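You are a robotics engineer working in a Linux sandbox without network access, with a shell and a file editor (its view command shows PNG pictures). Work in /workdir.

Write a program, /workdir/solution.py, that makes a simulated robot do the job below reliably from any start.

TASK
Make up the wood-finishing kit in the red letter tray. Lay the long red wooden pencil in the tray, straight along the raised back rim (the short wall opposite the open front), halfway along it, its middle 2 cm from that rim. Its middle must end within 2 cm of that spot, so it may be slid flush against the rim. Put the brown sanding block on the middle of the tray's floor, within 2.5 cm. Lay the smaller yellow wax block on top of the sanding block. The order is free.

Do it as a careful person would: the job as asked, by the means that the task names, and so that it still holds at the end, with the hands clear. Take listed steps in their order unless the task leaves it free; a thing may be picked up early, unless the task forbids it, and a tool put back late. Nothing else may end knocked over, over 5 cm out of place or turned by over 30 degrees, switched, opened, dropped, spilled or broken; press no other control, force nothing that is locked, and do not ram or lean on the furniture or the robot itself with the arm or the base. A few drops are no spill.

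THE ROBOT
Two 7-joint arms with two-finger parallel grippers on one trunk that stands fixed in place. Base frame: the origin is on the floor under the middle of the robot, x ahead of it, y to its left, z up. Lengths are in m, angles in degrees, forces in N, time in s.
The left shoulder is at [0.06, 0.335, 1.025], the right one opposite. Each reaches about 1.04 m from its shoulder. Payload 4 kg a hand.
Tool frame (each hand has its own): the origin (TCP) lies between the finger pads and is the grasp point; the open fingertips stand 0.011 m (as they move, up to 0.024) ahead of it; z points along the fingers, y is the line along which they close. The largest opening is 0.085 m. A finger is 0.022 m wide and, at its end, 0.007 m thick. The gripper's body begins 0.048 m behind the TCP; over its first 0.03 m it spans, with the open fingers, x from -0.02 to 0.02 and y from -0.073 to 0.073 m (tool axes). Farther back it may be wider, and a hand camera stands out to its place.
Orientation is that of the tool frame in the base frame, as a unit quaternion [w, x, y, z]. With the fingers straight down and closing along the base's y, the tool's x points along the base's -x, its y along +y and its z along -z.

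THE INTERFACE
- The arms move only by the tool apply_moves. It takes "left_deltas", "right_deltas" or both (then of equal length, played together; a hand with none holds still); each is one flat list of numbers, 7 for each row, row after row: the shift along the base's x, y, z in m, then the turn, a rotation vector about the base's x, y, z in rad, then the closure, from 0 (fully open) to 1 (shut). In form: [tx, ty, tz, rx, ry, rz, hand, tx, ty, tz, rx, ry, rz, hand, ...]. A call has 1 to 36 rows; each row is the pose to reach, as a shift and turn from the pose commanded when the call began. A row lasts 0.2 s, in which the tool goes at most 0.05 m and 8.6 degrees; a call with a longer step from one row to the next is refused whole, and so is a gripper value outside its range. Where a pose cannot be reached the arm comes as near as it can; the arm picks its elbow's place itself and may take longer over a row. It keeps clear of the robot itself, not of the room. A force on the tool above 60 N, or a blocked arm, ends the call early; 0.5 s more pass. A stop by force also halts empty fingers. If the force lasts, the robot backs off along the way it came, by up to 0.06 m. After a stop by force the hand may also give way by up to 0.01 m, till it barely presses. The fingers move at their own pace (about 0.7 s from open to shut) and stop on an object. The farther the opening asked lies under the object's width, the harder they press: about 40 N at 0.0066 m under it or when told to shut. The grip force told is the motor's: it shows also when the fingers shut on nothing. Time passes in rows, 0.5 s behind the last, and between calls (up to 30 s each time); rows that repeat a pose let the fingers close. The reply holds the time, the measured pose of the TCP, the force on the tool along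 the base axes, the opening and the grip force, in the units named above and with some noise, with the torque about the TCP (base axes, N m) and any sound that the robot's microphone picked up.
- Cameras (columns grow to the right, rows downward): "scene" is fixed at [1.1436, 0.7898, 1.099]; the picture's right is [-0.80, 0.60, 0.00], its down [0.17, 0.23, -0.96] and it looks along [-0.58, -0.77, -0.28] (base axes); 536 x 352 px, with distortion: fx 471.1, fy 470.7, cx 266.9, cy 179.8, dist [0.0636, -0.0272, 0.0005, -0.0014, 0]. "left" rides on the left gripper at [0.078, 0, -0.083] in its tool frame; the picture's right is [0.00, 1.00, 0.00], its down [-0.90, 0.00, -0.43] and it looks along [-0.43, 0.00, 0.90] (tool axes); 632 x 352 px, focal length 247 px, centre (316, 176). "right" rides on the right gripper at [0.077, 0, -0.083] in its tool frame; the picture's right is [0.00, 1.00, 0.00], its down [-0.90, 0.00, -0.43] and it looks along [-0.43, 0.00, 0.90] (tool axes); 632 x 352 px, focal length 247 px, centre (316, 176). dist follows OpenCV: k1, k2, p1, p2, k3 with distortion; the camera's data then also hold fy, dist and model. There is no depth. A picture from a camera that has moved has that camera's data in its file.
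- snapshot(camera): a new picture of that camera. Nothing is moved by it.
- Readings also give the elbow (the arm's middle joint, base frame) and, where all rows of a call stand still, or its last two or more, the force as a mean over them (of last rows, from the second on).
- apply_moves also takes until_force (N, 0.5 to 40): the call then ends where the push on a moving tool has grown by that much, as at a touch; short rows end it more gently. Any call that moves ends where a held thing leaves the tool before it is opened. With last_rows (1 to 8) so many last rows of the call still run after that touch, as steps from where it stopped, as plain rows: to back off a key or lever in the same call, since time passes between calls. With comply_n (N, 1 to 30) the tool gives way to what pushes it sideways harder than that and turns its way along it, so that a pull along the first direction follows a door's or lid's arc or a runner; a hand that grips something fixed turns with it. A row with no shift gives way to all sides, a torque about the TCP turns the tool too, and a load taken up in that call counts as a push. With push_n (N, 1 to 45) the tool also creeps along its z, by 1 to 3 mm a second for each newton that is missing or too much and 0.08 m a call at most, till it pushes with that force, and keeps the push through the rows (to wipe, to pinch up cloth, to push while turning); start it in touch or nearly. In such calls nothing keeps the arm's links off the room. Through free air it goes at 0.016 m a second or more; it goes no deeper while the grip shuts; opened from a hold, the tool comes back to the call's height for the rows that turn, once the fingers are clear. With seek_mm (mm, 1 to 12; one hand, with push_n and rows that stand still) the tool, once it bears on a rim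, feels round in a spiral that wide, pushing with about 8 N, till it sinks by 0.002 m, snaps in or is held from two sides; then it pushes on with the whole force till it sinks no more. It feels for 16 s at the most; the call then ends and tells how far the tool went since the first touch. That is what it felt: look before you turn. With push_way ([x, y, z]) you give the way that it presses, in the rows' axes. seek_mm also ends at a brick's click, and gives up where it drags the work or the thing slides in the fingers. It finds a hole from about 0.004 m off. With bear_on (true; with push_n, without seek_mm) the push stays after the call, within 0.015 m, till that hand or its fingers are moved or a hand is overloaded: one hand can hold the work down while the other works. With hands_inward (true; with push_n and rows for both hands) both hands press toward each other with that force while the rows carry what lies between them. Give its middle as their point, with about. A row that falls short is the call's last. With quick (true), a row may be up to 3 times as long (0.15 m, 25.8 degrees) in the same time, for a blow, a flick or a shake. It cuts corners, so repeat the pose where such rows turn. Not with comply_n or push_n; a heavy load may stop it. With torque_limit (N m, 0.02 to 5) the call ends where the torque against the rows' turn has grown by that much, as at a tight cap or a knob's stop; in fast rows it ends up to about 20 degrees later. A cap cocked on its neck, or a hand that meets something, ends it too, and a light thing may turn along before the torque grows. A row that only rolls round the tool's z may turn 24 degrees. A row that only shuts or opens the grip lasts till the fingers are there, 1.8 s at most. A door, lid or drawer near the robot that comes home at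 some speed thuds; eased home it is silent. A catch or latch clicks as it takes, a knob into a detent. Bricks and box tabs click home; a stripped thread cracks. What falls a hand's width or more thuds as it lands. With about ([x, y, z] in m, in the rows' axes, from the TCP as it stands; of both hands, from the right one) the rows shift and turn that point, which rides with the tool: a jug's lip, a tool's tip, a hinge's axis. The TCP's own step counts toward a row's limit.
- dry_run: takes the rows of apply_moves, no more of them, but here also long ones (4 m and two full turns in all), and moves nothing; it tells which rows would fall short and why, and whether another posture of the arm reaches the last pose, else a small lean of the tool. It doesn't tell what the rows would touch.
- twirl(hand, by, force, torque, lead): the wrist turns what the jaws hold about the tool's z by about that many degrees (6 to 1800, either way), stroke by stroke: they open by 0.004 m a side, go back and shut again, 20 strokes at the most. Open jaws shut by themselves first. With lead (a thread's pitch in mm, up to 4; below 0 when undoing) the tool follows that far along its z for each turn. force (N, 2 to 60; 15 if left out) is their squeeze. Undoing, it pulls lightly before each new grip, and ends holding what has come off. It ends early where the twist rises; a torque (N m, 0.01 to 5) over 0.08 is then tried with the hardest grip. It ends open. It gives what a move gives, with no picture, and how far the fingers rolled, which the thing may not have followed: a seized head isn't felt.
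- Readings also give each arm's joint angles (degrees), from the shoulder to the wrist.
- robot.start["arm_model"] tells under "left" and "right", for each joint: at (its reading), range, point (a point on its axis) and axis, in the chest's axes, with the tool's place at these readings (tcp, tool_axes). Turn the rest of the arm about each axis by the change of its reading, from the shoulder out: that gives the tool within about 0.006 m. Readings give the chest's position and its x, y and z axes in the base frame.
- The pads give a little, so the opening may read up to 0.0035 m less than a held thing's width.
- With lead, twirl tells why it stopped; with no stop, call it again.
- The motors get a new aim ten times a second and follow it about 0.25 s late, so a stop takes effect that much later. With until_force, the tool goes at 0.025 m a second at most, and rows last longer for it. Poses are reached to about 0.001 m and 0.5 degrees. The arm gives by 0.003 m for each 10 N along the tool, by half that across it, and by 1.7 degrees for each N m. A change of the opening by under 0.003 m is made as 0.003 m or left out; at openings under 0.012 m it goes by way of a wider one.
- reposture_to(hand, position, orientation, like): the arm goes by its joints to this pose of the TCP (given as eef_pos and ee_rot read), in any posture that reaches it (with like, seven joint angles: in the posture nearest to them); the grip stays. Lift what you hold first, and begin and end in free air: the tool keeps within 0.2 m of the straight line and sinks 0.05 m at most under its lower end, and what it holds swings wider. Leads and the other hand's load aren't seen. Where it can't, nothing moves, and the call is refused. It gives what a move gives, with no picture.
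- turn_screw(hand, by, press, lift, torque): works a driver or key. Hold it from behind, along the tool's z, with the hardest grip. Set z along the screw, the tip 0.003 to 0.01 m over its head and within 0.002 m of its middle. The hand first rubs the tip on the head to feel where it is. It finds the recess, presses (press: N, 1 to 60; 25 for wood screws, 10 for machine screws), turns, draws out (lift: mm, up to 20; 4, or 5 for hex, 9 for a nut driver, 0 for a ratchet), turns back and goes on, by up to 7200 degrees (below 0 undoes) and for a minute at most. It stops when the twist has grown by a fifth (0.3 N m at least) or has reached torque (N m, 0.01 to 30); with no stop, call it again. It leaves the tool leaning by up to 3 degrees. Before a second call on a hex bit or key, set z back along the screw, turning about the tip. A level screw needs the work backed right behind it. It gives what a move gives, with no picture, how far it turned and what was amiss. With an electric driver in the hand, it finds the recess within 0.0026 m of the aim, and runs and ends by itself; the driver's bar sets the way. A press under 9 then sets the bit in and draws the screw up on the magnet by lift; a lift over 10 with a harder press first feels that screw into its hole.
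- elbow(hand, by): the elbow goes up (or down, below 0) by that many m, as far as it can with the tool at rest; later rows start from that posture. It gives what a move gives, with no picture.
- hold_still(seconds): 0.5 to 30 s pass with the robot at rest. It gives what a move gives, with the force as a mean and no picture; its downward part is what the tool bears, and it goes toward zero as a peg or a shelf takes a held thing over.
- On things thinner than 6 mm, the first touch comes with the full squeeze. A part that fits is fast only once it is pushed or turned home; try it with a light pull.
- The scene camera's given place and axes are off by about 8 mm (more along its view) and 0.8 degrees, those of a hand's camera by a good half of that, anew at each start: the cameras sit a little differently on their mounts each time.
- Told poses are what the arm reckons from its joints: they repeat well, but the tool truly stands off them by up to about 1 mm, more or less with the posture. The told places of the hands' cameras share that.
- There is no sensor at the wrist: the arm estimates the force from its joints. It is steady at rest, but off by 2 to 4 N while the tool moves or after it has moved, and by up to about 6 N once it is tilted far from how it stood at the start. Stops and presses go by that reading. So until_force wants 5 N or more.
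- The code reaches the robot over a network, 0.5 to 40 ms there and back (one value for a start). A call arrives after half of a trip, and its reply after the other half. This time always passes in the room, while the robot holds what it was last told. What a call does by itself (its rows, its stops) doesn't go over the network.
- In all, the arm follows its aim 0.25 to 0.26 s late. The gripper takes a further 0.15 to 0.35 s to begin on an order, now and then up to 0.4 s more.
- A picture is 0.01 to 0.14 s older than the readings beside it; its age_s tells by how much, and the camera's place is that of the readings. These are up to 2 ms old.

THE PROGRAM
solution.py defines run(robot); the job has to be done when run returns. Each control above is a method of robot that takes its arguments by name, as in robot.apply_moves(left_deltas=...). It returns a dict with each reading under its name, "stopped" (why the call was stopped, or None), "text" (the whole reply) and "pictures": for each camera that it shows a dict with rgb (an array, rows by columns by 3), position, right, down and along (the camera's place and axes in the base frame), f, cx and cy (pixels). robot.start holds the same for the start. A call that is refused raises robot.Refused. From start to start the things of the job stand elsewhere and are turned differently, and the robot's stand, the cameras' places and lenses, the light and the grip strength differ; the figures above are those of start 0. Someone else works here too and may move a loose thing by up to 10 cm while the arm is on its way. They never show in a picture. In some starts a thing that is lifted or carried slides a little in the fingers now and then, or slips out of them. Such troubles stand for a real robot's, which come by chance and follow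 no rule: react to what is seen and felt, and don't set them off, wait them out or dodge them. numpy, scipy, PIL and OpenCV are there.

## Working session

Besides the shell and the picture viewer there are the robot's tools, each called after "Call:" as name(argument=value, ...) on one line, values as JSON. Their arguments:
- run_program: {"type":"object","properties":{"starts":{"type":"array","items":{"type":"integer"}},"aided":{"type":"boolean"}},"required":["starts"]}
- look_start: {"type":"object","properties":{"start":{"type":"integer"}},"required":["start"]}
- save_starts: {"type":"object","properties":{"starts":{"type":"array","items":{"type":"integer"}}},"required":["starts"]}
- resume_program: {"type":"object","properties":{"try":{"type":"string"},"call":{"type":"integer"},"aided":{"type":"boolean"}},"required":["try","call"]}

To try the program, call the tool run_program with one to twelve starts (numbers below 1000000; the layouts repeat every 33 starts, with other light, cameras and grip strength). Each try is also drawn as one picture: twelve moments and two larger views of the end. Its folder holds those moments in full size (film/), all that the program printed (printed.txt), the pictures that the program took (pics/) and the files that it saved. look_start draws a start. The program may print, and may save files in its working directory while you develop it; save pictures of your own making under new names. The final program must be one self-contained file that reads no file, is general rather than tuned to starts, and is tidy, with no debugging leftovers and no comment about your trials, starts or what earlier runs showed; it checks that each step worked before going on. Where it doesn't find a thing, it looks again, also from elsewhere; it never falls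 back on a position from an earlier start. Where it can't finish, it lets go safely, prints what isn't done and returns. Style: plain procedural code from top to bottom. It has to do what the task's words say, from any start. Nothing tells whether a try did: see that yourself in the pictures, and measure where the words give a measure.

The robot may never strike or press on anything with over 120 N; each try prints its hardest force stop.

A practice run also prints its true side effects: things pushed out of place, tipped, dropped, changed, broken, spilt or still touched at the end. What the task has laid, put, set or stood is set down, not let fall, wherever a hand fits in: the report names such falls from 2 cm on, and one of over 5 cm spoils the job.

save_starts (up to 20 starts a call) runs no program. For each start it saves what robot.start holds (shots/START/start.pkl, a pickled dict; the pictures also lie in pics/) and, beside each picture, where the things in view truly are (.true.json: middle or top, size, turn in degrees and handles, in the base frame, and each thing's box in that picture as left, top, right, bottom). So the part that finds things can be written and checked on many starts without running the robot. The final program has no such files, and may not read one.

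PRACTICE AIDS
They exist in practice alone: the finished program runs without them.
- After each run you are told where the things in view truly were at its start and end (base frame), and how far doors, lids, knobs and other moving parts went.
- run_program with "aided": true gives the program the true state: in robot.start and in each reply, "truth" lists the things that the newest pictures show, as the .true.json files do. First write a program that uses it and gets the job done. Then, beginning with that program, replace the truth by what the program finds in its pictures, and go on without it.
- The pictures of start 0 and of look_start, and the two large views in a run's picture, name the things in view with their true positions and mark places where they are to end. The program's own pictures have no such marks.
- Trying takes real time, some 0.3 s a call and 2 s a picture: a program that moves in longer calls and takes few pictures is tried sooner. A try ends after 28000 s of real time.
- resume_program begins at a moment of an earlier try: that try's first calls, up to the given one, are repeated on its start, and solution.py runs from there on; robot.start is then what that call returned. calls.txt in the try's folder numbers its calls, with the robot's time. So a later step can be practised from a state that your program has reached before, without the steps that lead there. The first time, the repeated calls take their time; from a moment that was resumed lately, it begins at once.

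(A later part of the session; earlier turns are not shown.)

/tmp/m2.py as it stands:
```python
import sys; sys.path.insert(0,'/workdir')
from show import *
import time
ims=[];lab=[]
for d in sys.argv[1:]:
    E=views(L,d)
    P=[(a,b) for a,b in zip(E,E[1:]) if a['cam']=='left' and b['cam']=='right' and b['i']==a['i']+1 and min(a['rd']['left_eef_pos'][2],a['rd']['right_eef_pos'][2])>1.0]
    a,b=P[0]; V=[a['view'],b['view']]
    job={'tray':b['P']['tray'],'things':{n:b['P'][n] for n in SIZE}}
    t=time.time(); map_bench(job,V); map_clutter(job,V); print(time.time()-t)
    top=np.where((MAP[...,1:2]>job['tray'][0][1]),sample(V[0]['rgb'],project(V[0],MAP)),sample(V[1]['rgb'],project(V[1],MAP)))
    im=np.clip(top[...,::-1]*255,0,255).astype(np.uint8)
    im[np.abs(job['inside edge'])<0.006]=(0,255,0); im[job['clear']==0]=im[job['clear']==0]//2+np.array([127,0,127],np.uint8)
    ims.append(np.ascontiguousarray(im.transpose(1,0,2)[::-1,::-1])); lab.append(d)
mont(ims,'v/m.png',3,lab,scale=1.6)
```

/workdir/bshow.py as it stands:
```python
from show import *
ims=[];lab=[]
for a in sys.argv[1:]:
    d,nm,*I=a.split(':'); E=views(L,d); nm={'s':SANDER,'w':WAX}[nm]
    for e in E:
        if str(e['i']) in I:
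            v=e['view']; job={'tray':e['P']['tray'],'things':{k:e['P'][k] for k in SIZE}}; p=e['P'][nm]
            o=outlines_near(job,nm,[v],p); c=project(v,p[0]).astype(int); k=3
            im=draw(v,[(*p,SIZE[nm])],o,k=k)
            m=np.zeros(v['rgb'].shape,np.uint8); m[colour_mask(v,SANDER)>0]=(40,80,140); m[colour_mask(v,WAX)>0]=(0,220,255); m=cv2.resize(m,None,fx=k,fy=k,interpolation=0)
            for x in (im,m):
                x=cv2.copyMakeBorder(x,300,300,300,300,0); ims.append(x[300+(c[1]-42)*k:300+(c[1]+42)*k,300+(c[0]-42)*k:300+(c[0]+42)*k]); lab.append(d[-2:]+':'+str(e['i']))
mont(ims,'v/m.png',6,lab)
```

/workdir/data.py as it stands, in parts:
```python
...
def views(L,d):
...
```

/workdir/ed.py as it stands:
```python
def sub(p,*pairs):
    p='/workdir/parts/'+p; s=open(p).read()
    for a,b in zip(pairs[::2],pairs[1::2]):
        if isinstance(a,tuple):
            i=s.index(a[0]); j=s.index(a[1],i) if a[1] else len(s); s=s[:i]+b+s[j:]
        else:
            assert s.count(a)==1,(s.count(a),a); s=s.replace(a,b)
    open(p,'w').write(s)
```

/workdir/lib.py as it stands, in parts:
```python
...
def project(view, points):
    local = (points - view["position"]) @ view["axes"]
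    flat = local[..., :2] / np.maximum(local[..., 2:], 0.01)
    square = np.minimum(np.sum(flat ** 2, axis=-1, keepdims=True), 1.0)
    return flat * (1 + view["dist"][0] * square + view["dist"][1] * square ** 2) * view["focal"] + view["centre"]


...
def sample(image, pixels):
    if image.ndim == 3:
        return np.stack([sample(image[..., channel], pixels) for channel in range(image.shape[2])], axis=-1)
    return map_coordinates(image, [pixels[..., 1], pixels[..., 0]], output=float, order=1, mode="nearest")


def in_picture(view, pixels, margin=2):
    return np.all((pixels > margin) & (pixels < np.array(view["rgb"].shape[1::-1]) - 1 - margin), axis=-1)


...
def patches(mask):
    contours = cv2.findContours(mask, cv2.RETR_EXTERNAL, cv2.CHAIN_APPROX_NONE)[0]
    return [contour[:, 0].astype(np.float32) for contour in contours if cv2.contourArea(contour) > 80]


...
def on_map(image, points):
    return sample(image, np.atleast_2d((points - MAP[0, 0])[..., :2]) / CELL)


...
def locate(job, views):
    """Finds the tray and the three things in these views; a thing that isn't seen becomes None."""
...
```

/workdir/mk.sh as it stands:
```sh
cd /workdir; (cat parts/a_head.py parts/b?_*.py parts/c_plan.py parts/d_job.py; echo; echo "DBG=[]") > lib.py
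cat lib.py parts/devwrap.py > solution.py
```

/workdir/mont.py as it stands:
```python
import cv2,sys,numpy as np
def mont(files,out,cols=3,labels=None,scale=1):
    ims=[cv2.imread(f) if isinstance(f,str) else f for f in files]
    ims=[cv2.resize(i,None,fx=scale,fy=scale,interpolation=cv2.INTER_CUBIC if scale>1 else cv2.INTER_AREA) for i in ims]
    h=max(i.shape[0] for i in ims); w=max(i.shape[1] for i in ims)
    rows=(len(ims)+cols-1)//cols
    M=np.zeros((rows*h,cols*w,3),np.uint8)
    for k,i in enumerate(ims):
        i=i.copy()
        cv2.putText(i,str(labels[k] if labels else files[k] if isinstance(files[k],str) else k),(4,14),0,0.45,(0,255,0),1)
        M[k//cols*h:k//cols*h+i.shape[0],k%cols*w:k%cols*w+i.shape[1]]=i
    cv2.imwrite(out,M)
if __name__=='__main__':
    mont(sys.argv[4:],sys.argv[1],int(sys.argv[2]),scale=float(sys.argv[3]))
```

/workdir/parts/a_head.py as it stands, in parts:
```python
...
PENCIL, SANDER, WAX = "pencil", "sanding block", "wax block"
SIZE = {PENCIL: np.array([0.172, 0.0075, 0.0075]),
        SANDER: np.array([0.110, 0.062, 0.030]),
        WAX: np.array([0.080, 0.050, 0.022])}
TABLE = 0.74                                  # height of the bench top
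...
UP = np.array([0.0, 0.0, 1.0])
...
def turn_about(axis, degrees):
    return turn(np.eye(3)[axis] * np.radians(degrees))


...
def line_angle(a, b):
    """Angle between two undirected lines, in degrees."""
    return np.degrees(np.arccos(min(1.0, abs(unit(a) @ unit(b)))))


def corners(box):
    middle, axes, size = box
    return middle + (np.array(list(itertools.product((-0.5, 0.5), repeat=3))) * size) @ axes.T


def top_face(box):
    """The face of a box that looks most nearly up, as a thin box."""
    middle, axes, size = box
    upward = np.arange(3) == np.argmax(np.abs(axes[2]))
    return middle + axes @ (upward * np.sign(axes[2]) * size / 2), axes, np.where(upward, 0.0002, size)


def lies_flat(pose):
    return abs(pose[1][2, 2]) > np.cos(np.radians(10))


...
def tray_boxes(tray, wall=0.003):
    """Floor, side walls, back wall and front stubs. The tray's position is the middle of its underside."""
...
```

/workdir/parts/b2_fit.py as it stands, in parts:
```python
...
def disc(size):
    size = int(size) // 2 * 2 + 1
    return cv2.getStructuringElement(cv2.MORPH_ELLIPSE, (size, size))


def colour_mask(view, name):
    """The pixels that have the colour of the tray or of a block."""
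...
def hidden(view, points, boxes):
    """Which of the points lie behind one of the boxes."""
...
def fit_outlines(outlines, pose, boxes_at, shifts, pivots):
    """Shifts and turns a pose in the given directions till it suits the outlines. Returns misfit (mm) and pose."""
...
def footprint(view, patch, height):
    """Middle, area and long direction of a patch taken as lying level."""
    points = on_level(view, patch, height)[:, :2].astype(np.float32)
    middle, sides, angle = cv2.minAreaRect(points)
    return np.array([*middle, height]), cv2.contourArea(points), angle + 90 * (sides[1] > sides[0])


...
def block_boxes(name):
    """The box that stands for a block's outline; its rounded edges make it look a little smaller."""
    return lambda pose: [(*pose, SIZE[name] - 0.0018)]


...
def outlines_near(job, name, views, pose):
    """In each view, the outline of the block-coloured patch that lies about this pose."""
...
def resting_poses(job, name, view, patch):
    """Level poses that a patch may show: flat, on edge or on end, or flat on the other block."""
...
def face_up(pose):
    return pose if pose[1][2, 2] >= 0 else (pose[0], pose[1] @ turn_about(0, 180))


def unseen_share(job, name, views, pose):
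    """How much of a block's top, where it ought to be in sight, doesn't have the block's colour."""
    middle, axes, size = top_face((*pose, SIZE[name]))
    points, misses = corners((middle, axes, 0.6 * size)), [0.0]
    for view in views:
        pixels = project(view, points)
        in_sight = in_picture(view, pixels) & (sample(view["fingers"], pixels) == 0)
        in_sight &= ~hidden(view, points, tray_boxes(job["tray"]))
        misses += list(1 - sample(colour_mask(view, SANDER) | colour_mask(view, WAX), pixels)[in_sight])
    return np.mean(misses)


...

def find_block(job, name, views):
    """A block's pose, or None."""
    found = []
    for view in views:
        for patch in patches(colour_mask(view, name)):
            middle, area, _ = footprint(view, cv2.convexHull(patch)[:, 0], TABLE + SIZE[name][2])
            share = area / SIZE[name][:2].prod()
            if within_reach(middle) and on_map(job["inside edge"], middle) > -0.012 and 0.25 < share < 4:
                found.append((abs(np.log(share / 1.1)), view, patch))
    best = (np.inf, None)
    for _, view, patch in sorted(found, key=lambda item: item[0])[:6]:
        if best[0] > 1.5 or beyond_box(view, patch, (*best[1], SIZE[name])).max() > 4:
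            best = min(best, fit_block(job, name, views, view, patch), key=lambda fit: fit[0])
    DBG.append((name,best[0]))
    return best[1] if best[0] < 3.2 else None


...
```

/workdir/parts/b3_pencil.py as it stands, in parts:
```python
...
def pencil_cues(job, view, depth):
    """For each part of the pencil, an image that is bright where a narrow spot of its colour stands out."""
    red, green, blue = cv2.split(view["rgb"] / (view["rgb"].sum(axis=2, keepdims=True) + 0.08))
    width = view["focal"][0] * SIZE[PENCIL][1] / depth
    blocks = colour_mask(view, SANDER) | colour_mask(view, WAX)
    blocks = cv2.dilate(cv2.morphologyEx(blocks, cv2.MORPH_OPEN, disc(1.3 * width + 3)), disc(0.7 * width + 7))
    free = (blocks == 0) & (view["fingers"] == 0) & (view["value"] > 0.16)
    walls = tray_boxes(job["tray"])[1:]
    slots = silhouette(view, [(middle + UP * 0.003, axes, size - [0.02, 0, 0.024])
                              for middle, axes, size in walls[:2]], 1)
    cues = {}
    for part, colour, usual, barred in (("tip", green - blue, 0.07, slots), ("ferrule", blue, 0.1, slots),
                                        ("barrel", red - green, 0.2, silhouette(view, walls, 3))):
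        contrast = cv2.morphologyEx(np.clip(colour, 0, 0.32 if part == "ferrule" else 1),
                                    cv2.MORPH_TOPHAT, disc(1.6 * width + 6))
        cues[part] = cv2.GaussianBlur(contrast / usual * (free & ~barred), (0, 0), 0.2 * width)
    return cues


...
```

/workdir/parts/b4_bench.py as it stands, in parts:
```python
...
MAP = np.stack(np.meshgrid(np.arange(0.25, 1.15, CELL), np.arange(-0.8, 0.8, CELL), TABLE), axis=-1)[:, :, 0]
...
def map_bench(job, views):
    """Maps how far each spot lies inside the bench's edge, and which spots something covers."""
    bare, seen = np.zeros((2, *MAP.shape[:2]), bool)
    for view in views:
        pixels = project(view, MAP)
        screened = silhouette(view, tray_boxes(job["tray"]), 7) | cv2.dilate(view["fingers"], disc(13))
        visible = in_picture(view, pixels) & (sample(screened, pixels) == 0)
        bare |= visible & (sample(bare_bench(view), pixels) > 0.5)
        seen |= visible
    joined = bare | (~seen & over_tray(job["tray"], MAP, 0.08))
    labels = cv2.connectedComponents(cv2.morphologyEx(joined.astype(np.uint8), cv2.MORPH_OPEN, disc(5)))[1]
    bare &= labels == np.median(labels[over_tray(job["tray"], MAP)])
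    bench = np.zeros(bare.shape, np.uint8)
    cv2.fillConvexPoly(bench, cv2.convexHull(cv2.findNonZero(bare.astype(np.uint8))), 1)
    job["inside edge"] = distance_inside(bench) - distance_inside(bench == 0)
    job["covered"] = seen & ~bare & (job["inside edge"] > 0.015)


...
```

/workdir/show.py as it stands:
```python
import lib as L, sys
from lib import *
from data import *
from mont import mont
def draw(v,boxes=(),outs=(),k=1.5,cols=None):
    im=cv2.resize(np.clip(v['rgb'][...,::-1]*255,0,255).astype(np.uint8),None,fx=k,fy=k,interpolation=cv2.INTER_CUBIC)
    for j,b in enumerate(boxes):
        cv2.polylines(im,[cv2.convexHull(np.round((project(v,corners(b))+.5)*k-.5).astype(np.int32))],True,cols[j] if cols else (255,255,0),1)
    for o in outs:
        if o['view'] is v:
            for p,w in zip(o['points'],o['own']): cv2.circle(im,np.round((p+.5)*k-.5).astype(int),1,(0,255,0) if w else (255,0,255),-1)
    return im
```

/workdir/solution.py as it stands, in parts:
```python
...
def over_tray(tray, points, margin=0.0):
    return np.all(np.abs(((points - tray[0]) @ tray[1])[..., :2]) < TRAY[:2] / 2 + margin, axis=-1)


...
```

View /workdir/v/m.png

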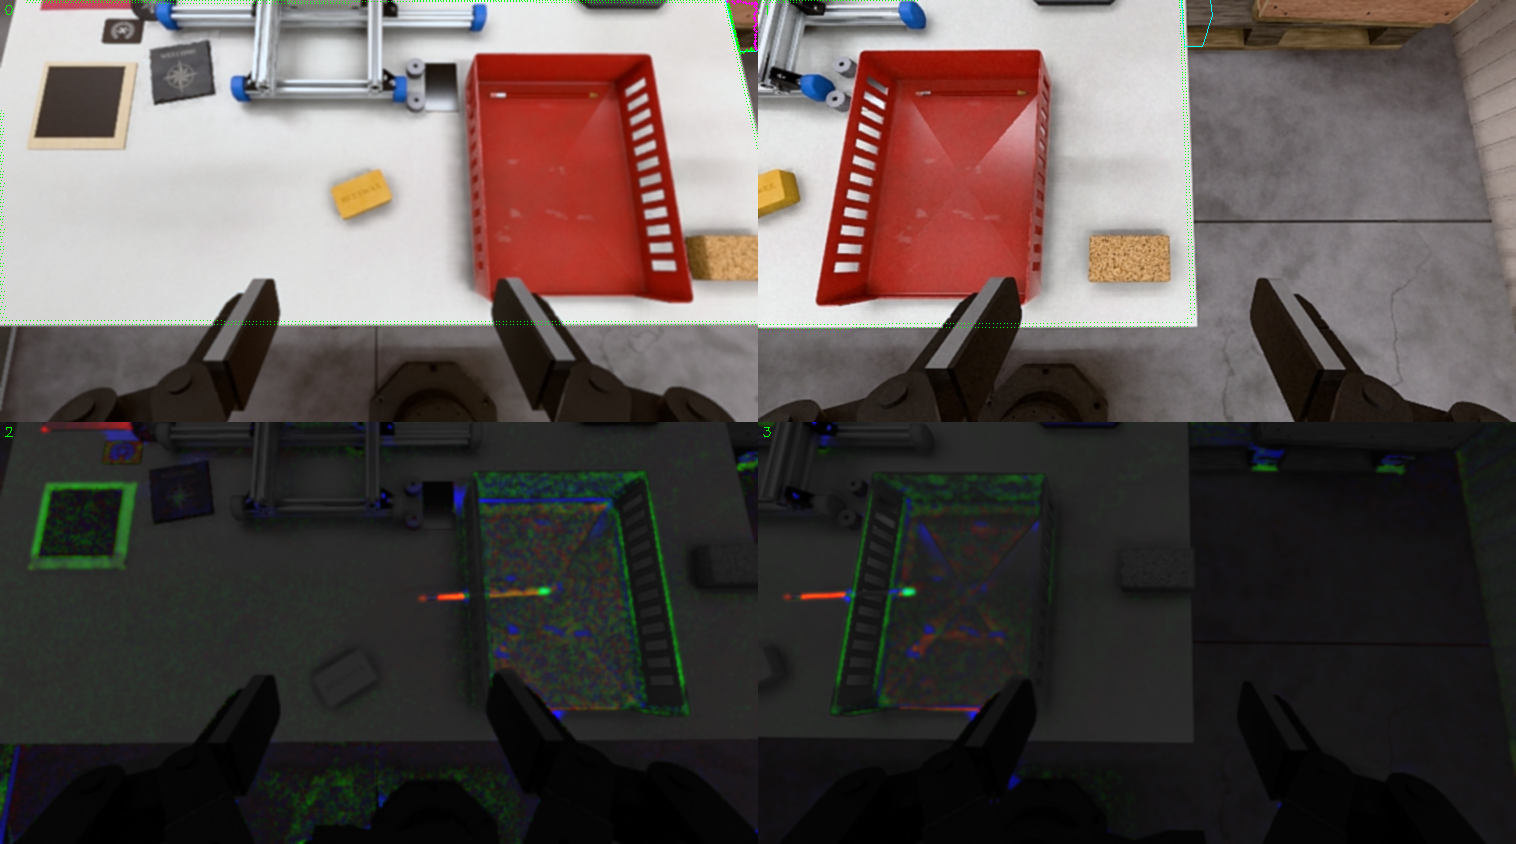

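```bash
cd /workdir && python3 - <<'E'
from ed import sub
sub('b2_fit.py',
('def unseen_share(','def find_block'),'''def block_doubt(job, name, views, outlines, pose):
    """What speaks against a pose: no block's colour on its top, few edges in sight, or no way to rest like that."""
    middle, axes, size = top_face((*pose, SIZE[name]))
    points, misses = corners((middle, axes, 0.6 * size)), [0.0]
    for view in views:
        pixels = project(view, points)
        in_sight = in_picture(view, pixels) & (sample(view["fingers"], pixels) == 0)
        in_sight &= ~hidden(view, points, tray_boxes(job["tray"]))
        misses += list(1 - sample(colour_mask(view, SANDER) | colour_mask(view, WAX), pixels)[in_sight])
    cut_off = max(0.0, 0.8 - sum(edge["own"].mean() for edge in outlines))
    sunk = max(0.0, TABLE - corners((*pose, SIZE[name]))[:, 2].min())
    overhang = max(0.0, -0.01 - on_map(job["inside edge"], pose[0])[0])
    return 6 * np.mean(misses) + 4 * cut_off + 100 * sunk + 200 * overhang + 0.3 * (not lies_flat(pose))


def fit_block(job, name, views, view, patch):
    """Misfit and pose of the block that a patch shows. It is taken as tilted only if no level pose suits."""
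    boxes_at, best = block_boxes(name), (np.inf, None)
    for start in resting_poses(job, name, view, patch):
        outlines = outlines_near(job, name, views, start)
        if outlines:
            misfit, pose = fit_outlines(outlines, start, boxes_at, np.eye(3)[:2], UP[None])
            best = min(best, (misfit + block_doubt(job, name, views, outlines, pose), pose), key=lambda fit: fit[0])
        if best[0] < 0.7:
            return best
    outlines = outlines_near(job, name, views, best[1]) if 1.0 < best[0] < 10 else []
    if len(outlines) > 1:
        middle, _, angle = footprint(view, patch, TABLE + 0.035)
        for axis, degrees in ((0, 30), (0, -30), (1, 30), (1, -30), (0, 60), (0, -60)):
            start = (middle, turn_about(2, angle) @ turn_about(axis, degrees))
            misfit, pose = fit_outlines(outlines, start, boxes_at, np.eye(3), np.eye(3))
            tilt = np.degrees(np.arccos(min(1.0, np.abs(pose[1][2]).max())))
            if tilt > 10:
                misfit = 1.4 * misfit + 0.8 * (tilt < 19) + block_doubt(job, name, views, outlines, pose)
                best = min(best, (misfit, face_up(pose)), key=lambda fit: fit[0])
    return best


''')
sub('b3_pencil.py','''    cues = {}
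''','''    bench = cv2.morphologyEx((view["saturation"] < 0.2).astype(np.uint8), cv2.MORPH_OPEN, disc(1.6 * width + 6))
    bench = cv2.dilate(bench, disc(1.6 * width + 6)) > 0
    cues = {}
''','''("ferrule", blue, 0.1, slots),''','''("ferrule", blue, 0.1, slots | bench),''')
E
sh mk.sh; export OMP_NUM_THREADS=1; time python3 rtest.py runs/009_start36:34:64:152 runs/009_start38:28:293 runs/009_start39:64 runs/009_start40:140:28:80 runs/009_start37:28:69| sed 's/!t err.*//'
```

```text
runs/009_start36:34 v[27, 28] !p err[ 0 -7  4] a0 t27 m2.1(true z39 t154) !s err[-1  0  0] a1 t0 m1.3(true z15 t0) !w err[0 0 0] a1 t0 m0.9(true z11 t0) 
runs/009_start36:34 v[27, 28, 30, 33] !p err[-1 -9  5] a1 t28 m2.2(true z39 t154) !s err[0 1 0] a0 t0 m1.1(true z15 t0) !w err[0 0 0] a0 t0 m0.8(true z11 t0) 
runs/009_start36:64 v[57, 58] !p err[2 1 0] a0 t0 m2.7(true z8 t144) !s err[-1  0  0] a1 t0 m1.2(true z15 t0) !w err[0 0 0] a0 t0 m0.8(true z11 t0) 
runs/009_start36:64 v[57, 58, 60, 63] !p err[2 0 0] a0 t0 m2.6(true z8 t144) !s err[0 1 0] a0 t0 m1.0(true z15 t0) !w err[0 0 0] a0 t0 m0.7(true z11 t0) 
runs/009_start36:152 v[145, 146] !p err[1 1 0] a1 t0 m2.6(true z8 t144) !s err[0 2 0] a1 t0 m1.4(true z19 t0) !w err[0 0 0] a0 t0 m0.6(true z11 t180) 
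runs/009_start36:152 v[145, 146, 148, 151] !p err[ 2 -1  0] a0 t0 m2.6(true z8 t144) !s err[0 0 0] a0 t0 m0.9(true z19 t0) !w err[ 0 -1  0] a0 t0 m0.7(true z11 t180) 
runs/009_start38:28 v[21, 22] !p err[ 1 12 -5] a18 t44 m2.2(true z68 t129) !s err[-1 -1  0] a0 t0 m0.7(true z15 t0) !w err[ 0 -1  0] a0 t0 m1.4(true z11 t0) 
runs/009_start38:28 v[21, 22, 24, 27] !p err[-2  8  0] a18 t48 m2.3(true z68 t129) !s err[-1 -1  0] a0 t0 m0.8(true z15 t0) !w err[ 0 -1  0] a0 t0 m1.1(true z11 t0) 
runs/009_start38:293 v[286, 287] !p err[ 1 -4  0] a1 t0 m2.6(true z8 t86) !s err[0 0 0] a0 t0 m1.0(true z19 t0) !w err[ 1 -2  0] a0 t0 m1.1(true z15 t180) 
runs/009_start38:293 v[286, 287, 289, 292] !p err[ 3 -1  0] a1 t0 m2.7(true z8 t86) !s err[0 0 0] a1 t0 m0.8(true z19 t0) !w err[ 1 -1  0] a0 t0 m1.0(true z15 t180) 
runs/009_start39:64 v[63, 64] !p err[-2  4  0] a0 t0 m2.8(true z8 t180) !s NONE m3.5(true z15 t0) !w err[0 0 0] a0 t0 m0.5(true z11 t0) 
runs/009_start40:28 v[21, 22] !p err[-2 -3  2] a0 t22 m1.7(true z37 t148) !s err[-1 -2  0] a0 t0 m1.1(true z15 t0) !w err[-1  0  0] a0 t0 m1.2(true z11 t0) 
runs/009_start40:28 v[21, 22, 24, 27] !p err[-2 -2  3] a0 t22 m2.1(true z37 t148) !s err[-1 -2  0] a0 t0 m1.1(true z15 t0) !w err[ 0 -3  0] a0 t0 m1.0(true z11 t0) 
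runs/009_start40:80 v[73, 74] !p err[1 0 0] a2 t0 m2.5(true z8 t144) !s err[ 0 -1 -4] a0 t33 m2.6(true z47 t33) !w err[-1  0  0] a0 t0 m1.5(true z11 t0) 
runs/009_start40:80 v[73, 74, 76, 79] !p err[1 0 0] a2 t0 m2.5(true z8 t144) !s err[ 0 -2 -4] a0 t33 m2.5(true z47 t33) !w err[-1 -1  0] a0 t0 m1.3(true z11 t0) 
runs/009_start40:140 v[133, 134] !p err[2 0 0] a2 t0 m2.6(true z8 t144) !s err[-1  1  0] a1 t0 m1.4(true z19 t0) !w err[-1 -2  0] a0 t0 m1.3(true z15 t0) 
runs/009_start40:140 v[133, 134, 136, 139] !p err[2 0 0] a2 t0 m2.5(true z8 t144) !s err[-1  0  0] a1 t0 m1.2(true z19 t0) !w err[-1 -2  0] a0 t0 m1.3(true z15 t0) 
runs/009_start37:28 v[21, 22] !p err[-2 -2  3] a0 t22 m2.5(true z38 t152) !s err[-1  1  0] a0 t0 m1.4(true z15 t0) !w err[0 1 0] a0 t0 m0.7(true z11 t0) 
runs/009_start37:28 v[21, 22, 24, 27] !p err[-2  0  3] a0 t23 m2.5(true z38 t152) !s err[0 1 0] a0 t0 m1.3(true z15 t0) !w err[0 1 0] a0 t0 m0.9(true z11 t0) 
runs/009_start37:69 v[62, 63] !p err[2 3 0] a1 t0 m2.8(true z8 t144) !s err[0 1 0] a0 t0 m1.6(true z15 t0) !w err[0 1 0] a0 t0 m0.5(true z11 t0) 
runs/009_start37:69 v[62, 63, 65, 68] !p err[2 1 0] a1 t0 m2.8(true z8 t144) !s err[0 1 0] a0 t0 m1.3(true z15 t0) !w err[0 1 0] a0 t0 m1.2(true z11 t0) 
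21 locates
pencil misfit [1.7 2.1 2.5 2.8 2.8] err [ 3.2 10.3]
sanding block misfit [0.7 0.8 1.2 2.5 2.6] err [1. 4.]
wax block misfit [0.5 0.5 1.  1.4 1.5] err [0.7 2.4]
tray misfit [1.2 1.2 1.7 2.4 2.5] err [1.2 2.2]
real	0m47.161s
user	1m24.063s
sys	0m1.355s
```

```bash
cd /workdir && python3 bshow.py runs/009_start39:s:63:64:7:8 runs/009_start40:s:73:74:76:79:83
```

```text
(no output)
```

View /workdir/v/m.png

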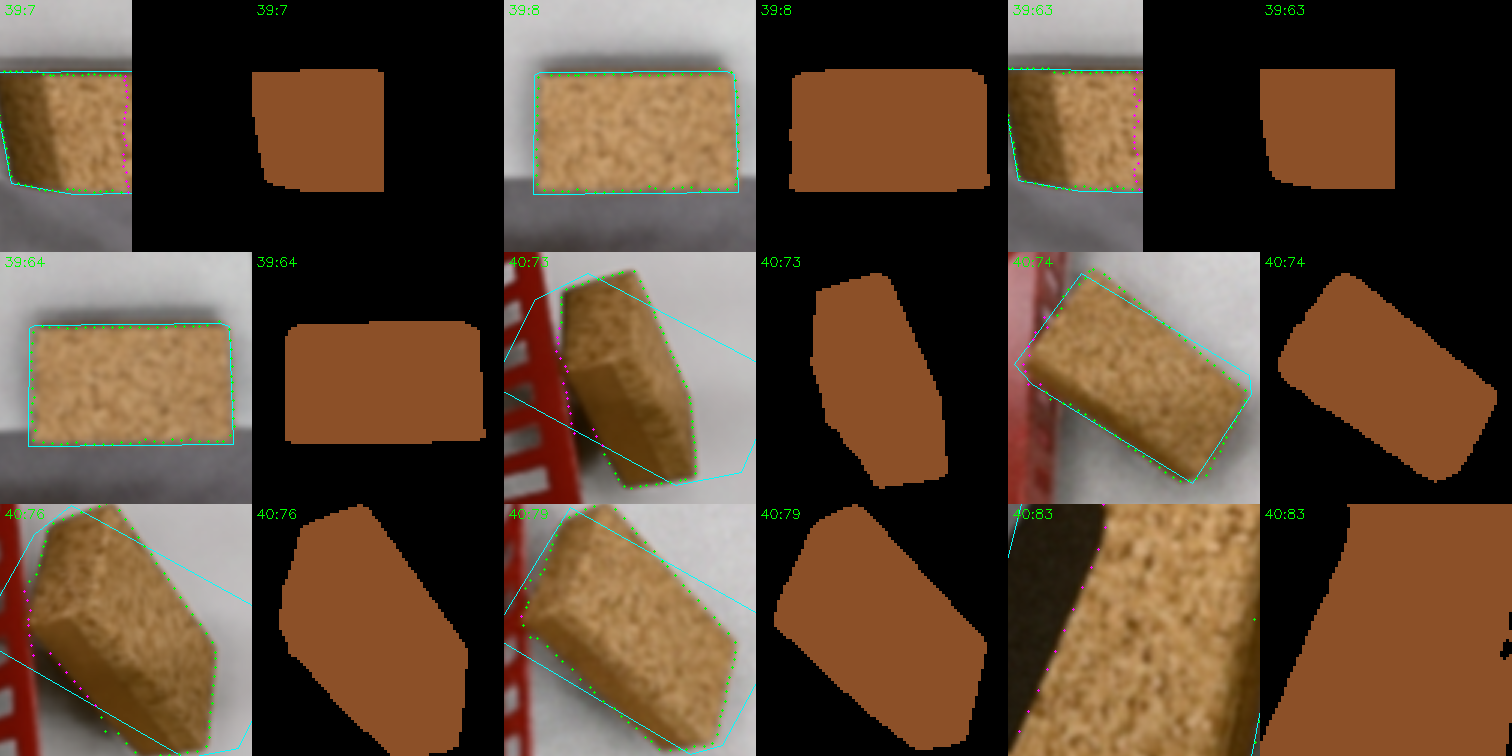

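```bash
cd /workdir && cat > /tmp/m3.py <<'E'
import sys; sys.path.insert(0,'/workdir')
from show import *
ims=[];lab=[]
bd=L.block_doubt; fo=L.fit_outlines
def f(*a):
    r=fo(*a)
    if a[2] is not tray_boxes: print('fit',round(r[0],2),np.round(r[1][0],3),round(line_angle(r[1][1][:,2],UP)))
    return r
def g(job,n,v,o,p):
    r=bd(job,n,v,o,p); print('   doubt',round(r,2),on_map(job['inside edge'],p[0])); return r
for d,I in (('runs/009_start39',(63,64)),('runs/009_start40',(73,74))):
    E=[e for e in views(L,d) if e['i'] in I]; V=[e['view'] for e in E]
    job={}; locate(job,V); L.fit_outlines=f; L.block_doubt=g
    v=V[1]; pt=[p for p in patches(colour_mask(v,SANDER)) if cv2.pointPolygonTest(p,tuple(project(v,E[1]['P'][SANDER][0])),False)>0][0]
    fit_block(job,SANDER,V,v,pt); L.fit_outlines=fo; L.block_doubt=bd
E
python3 /tmp/m3.py | paste - - | head -30
```

```text
fit 0.88 [ 0.53  -0.289  0.755] 0	   doubt 0.67 [-0.01335723]
fit 4.8 [ 0.506 -0.265  0.755] 0	   doubt 4.97 [-0.02101522]
fit 6.21 [ 0.534 -0.286  0.771] 90	   doubt 0.3 [-0.00835886]
fit 6.2 [ 0.519 -0.277  0.771] 90	   doubt 3.17 [-0.01766452]
fit 5.6 [ 0.529 -0.257  0.795] 90	   doubt 2.97 [0.00542021]
fit 7.63 [ 0.537 -0.27   0.795] 90	   doubt 0.3 [0.00573145]
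fit 0.6 [ 0.53  -0.29   0.758] 12	   doubt 1.83 [-0.01363223]
fit 1.59 [ 0.527 -0.29   0.754] 37	   doubt 3.58 [-0.01609342]
fit 0.6 [ 0.53  -0.29   0.758] 12	   doubt 1.83 [-0.01363225]
fit 0.61 [ 0.53  -0.29   0.755] 5	fit 1.74 [ 0.528 -0.291  0.744] 48
   doubt 4.79 [-0.01627547]	fit 1.59 [ 0.527 -0.29   0.754] 37
   doubt 3.6 [-0.01611387]	fit 6.51 [ 0.737 -0.199  0.755] 0
   doubt 0.0 [0.16641435]	fit 6.56 [ 0.742 -0.217  0.755] 0
   doubt 0.71 [0.14804979]	fit 7.03 [ 0.743 -0.21   0.771] 90
   doubt 1.71 [0.15502969]	fit 6.23 [ 0.735 -0.195  0.771] 90
   doubt 0.3 [0.17013571]	fit 7.96 [ 0.736 -0.186  0.795] 90
   doubt 2.7 [0.17913669]	fit 9.2 [ 0.73  -0.2    0.795] 90
   doubt 2.15 [0.16463773]	fit 1.21 [ 0.734 -0.202  0.783] 33
   doubt 0.93 [0.16258413]	fit 3.55 [ 0.736 -0.201  0.78 ] 38
   doubt 1.51 [0.16393282]	fit 1.21 [ 0.734 -0.202  0.783] 33
   doubt 0.93 [0.16258442]	fit 1.21 [ 0.734 -0.202  0.783] 33
   doubt 0.93 [0.16258442]	fit 2.95 [ 0.734 -0.202  0.784] 43
   doubt 1.76 [0.16250047]	fit 3.37 [ 0.734 -0.201  0.781] 46
   doubt 2.64 [0.16377852]	
```

```bash
cd /workdir && python3 - <<'E'
from ed import sub
sub('b4_bench.py','''    cv2.fillConvexPoly(bench, cv2.convexHull(cv2.findNonZero(bare.astype(np.uint8))), 1)''','''    rectangle = cv2.boxPoints(cv2.minAreaRect(cv2.findNonZero((bare | over_tray(job["tray"], MAP, -0.05)).astype(np.uint8))))
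    cv2.fillConvexPoly(bench, np.round(rectangle).astype(np.int32), 1)''')
sub('b2_fit.py','sunk = max(0.0, TABLE - corners','sunk = max(0.0, TABLE - 0.003 - corners')
E
sh mk.sh; python3 /tmp/m2.py runs/009_* >/dev/null;  echo "DROPS.update({PENCIL:['wall','any'],SANDER:['wall','any'],WAX:['wall','end']})" >> solution.py
```

```text
(no output)
```

View /workdir/v/m.png

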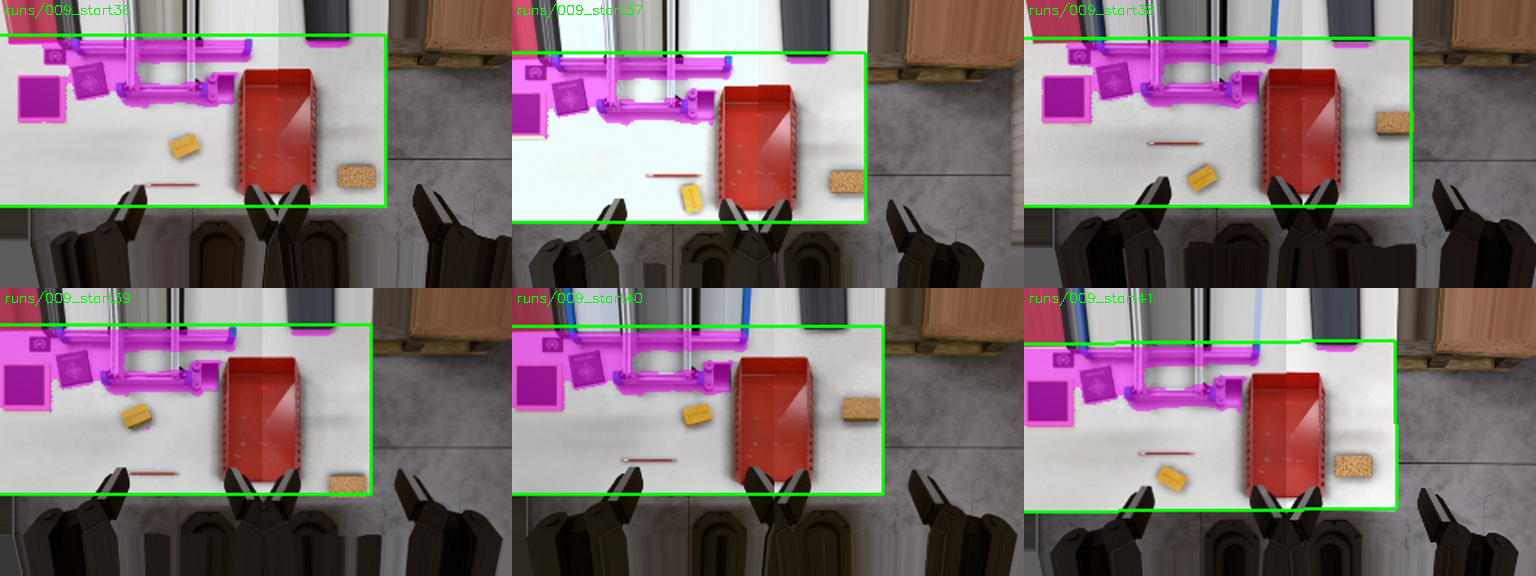

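Call:
run_program(starts=[42,43,45,46,47,48,49,50], aided=true)

```text
start 42: the program ran to its end; ended at 778 s after 308 calls; force stops 0; side effects: offcut tray was pushed out of place; picture: runs/010_start42/film.png
truly, at the start (base frame, m): pencil middle [0.612, 0.411, 0.744], turned -90.0 degrees; offcut tray top [0.71, 0.03, 0.744], turned -90.0 degrees; sanding block middle [0.706, -0.168, 0.755], turned -90.0 degrees; beeswax block middle [0.711, 0.371, 0.751], turned -136.0 degrees; letter tray middle [0.71, 0.03, 0.772], turned -90.0 degrees
truly, at the end (base frame, m): pencil middle [0.794, 0.055, 0.748], turned -121.0 degrees; offcut tray top [0.669, 0.136, 0.744], turned -121.0 degrees; sanding block middle [0.669, 0.135, 0.759], turned 149.0 degrees; beeswax block middle [0.67, 0.133, 0.785], turned -31.0 degrees; letter tray middle [0.669, 0.136, 0.772], turned -121.0 degrees; grey spacer middle [0.846, 0.235, 0.748], turned -57.0 degrees
The kit is made up.

start 43: the program crashed; ended at 5 s after 2 calls; force stops 0; side effects: none; picture: runs/010_start43/film.png
truly, at the start (base frame, m): pencil middle [0.674, 0.385, 0.744], turned -90.0 degrees; offcut tray top [0.71, 0.03, 0.744], turned -90.0 degrees; sanding block middle [0.623, -0.203, 0.755], turned -90.0 degrees; beeswax block middle [0.743, 0.444, 0.751], turned 77.0 degrees; letter tray middle [0.71, 0.03, 0.772], turned -90.0 degrees
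truly, at the end (base frame, m): pencil middle [0.674, 0.385, 0.744], turned -90.0 degrees; offcut tray top [0.71, 0.03, 0.744], turned -90.0 degrees; sanding block middle [0.623, -0.203, 0.755], turned -90.0 degrees; beeswax block middle [0.743, 0.444, 0.751], turned 77.0 degrees; letter tray middle [0.71, 0.03, 0.772], turned -90.0 degrees
Traceback (most recent call last):
  File "solution.py", line 1318, in run
    try: _run(w)
         ~~~~^^^
  File "solution.py", line 1254, in run
    if not get_bearings(job):
           ~~~~~~~~~~~~^^^^^
  File "solution.py", line 1019, in get_bearings
    go_to_lookout(job, hand, lookout)
    ~~~~~~~~~~~~~^^^^^^^^^^^^^^^^^^^^
  File "solution.py", line 1008, in go_to_lookout
    move(job, hand, [at_height(here, max(here[0][2], TABLE + 0.16)), there, there], OPEN)
    ~~~~^^^^^^^^^^^^^^^^^^^^^^^^^^^^^^^^^^^^^^^^^^^^^^^^^^^^^^^^^^^^^^^^^^^^^^^^^^^^^^^^^
  File "solution.py", line 1310, in move
    return _move(job,hand,poses,opening,step,**kw)
  File "solution.py", line 153, in move
    job["readings"] = job["robot"].apply_moves(**{hand + "_deltas": np.ravel(rows).tolist()}, **options)
                      ~~~~~~~~~~~~~~~~~~~~~~~~^^^^^^^^^^^^^^^^^^^^^^^^^^^^^^^^^^^^^^^^^^^^^^^^^^^^^^^^^^
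  File "solution.py", line 1275, in g
    r=f(**kw)
Refused: row 1 steps farther than a row can; nothing moved

start 45: the program ran to its end; ended at 569 s after 255 calls; force stops 0; side effects: none; picture: runs/010_start45/film.png
truly, at the start (base frame, m): pencil middle [0.573, 0.349, 0.744], turned -90.0 degrees; offcut tray top [0.71, 0.03, 0.744], turned -90.0 degrees; sanding block middle [0.685, -0.241, 0.755], turned -90.0 degrees; beeswax block middle [0.74, 0.268, 0.751], turned 118.0 degrees
truly, at the end (base frame, m): pencil middle [0.857, 0.027, 0.748], turned -90.0 degrees; offcut tray top [0.712, 0.029, 0.744], turned -90.0 degrees; sanding block middle [0.713, 0.027, 0.759], turned 179.0 degrees; beeswax block middle [0.711, 0.02, 0.785], turned 179.0 degrees; grey spacer middle [0.838, 0.233, 0.748], turned -90.0 degrees; letter tray middle [0.712, 0.029, 0.772], turned -90.0 degrees
truly, parts that move: amber laser shield slides from 0 (shut) to 165 (open) mm: 165 at the start, 165 to 165 on the way, 165 at the end
The kit is made up.

start 46: the program ran to its end; ended at 441 s after 201 calls; force stops 0; side effects: none; picture: runs/010_start46/film.png
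truly, at the start (base frame, m): pencil middle [0.602, 0.231, 0.744], turned -90.0 degrees; offcut tray top [0.66, -0.02, 0.744], turned -90.0 degrees; sanding block middle [0.478, -0.316, 0.755], turned -90.0 degrees; beeswax block middle [0.51, 0.349, 0.751], turned 39.0 degrees; letter tray middle [0.66, -0.02, 0.772], turned -90.0 degrees; grey spacer middle [0.788, 0.184, 0.748], turned -90.0 degrees; grey spacer middle [0.847, 0.184, 0.748], turned -90.0 degrees; metal card middle [0.819, 0.141, 0.743], turned -90.0 degrees
truly, at the end (base frame, m): pencil middle [0.807, -0.013, 0.748], turned -90.0 degrees; offcut tray top [0.661, -0.011, 0.744], turned -91.0 degrees; sanding block middle [0.661, -0.014, 0.759], turned 180.0 degrees; beeswax block middle [0.66, -0.014, 0.785], turned -1.0 degrees; grey spacer middle [0.788, 0.184, 0.748], turned -90.0 degrees; letter tray middle [0.661, -0.011, 0.772], turned -91.0 degrees
truly, parts that move: amber laser shield slides from 0 (shut) to 165 (open) mm: 165 at the start, 165 to 165 on the way, 165 at the end
The kit is made up.

start 47: the program ran to its end; ended at 922 s after 350 calls; force stops 0; side effects: none; picture: runs/010_start47/film.png
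truly, at the start (base frame, m): pencil middle [0.581, 0.3, 0.744], turned -90.0 degrees; offcut tray top [0.71, -0.07, 0.744], turned -90.0 degrees; sanding block middle [0.613, -0.287, 0.755], turned -90.0 degrees; beeswax block middle [0.715, 0.302, 0.751], turned 57.0 degrees; grey spacer middle [0.838, 0.134, 0.748], turned -90.0 degrees; letter tray middle [0.71, -0.07, 0.772], turned -90.0 degrees
truly, at the end (base frame, m): pencil middle [0.846, -0.065, 0.748], turned -91.0 degrees; offcut tray top [0.713, -0.064, 0.744], turned -91.0 degrees; sanding block middle [0.712, -0.066, 0.759], turned 179.0 degrees; beeswax block middle [0.711, -0.066, 0.785], turned -1.0 degrees; grey spacer middle [0.838, 0.134, 0.748], turned -90.0 degrees; letter tray middle [0.713, -0.064, 0.772], turned -91.0 degrees
Not in place: pencil

start 48: the program ran to its end; ended at 339 s after 158 calls; force stops 0; side effects: sanding block was dropped, not set down; sanding block was let fall 7 cm into its place; picture: runs/010_start48/film.png
truly, at the start (base frame, m): pencil middle [0.666, 0.354, 0.744], turned -90.0 degrees; offcut tray top [0.76, -0.02, 0.744], turned -90.0 degrees; sanding block middle [0.639, -0.314, 0.755], turned -90.0 degrees; beeswax block middle [0.763, 0.392, 0.751], turned -131.0 degrees; letter tray middle [0.76, -0.02, 0.772], turned -90.0 degrees
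truly, at the end (base frame, m): pencil middle [0.912, -0.021, 0.748], turned -90.0 degrees; offcut tray top [0.761, -0.02, 0.744], turned -90.0 degrees; sanding block middle [0.763, -0.021, 0.759], turned -180.0 degrees; beeswax block middle [0.764, -0.022, 0.785], turned 180.0 degrees; grey spacer middle [0.888, 0.184, 0.748], turned -90.0 degrees; letter tray middle [0.761, -0.02, 0.772], turned -90.0 degrees
truly, parts that move: amber laser shield slides from 0 (shut) to 165 (open) mm: 165 at the start, 165 to 165 on the way, 165 at the end
The kit is made up.

start 49: the program ran to its end; ended at 596 s after 246 calls; force stops 0; side effects: sanding block was dropped, not set down; sanding block was let fall 6 cm into its place; picture: runs/010_start49/film.png
truly, at the start (base frame, m): pencil middle [0.604, 0.373, 0.744], turned -90.0 degrees; offcut tray top [0.71, -0.02, 0.744], turned -90.0 degrees; sanding block middle [0.569, -0.313, 0.755], turned -90.0 degrees; beeswax block middle [0.63, 0.227, 0.751], turned 81.0 degrees; letter tray middle [0.71, -0.02, 0.772], turned -90.0 degrees
truly, at the end (base frame, m): pencil middle [0.855, -0.017, 0.748], turned -91.0 degrees; offcut tray top [0.709, -0.014, 0.744], turned -91.0 degrees; sanding block middle [0.709, -0.018, 0.759], turned 178.0 degrees; beeswax block middle [0.708, -0.019, 0.785], turned 178.0 degrees; grey spacer middle [0.838, 0.183, 0.748], turned -90.0 degrees; letter tray middle [0.709, -0.014, 0.772], turned -91.0 degrees
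The kit is made up.

start 50: the program ran to its end; ended at 494 s after 226 calls; force stops 0; side effects: none; picture: runs/010_start50/film.png
truly, at the start (base frame, m): pencil middle [0.738, 0.25, 0.744], turned -90.0 degrees; offcut tray top [0.76, -0.02, 0.744], turned -90.0 degrees; sanding block middle [0.634, -0.314, 0.755], turned -90.0 degrees; beeswax block middle [0.689, 0.408, 0.751], turned 14.0 degrees
truly, at the end (base frame, m): pencil middle [0.904, -0.028, 0.748], turned -90.0 degrees; offcut tray top [0.762, -0.028, 0.744], turned -90.0 degrees; sanding block middle [0.762, -0.029, 0.759], turned -180.0 degrees; beeswax block middle [0.762, -0.03, 0.785], turned 0.0 degrees; grey spacer middle [0.888, 0.184, 0.748], turned -90.0 degrees; letter tray middle [0.762, -0.028, 0.772], turned -90.0 degrees
The kit is made up.
```

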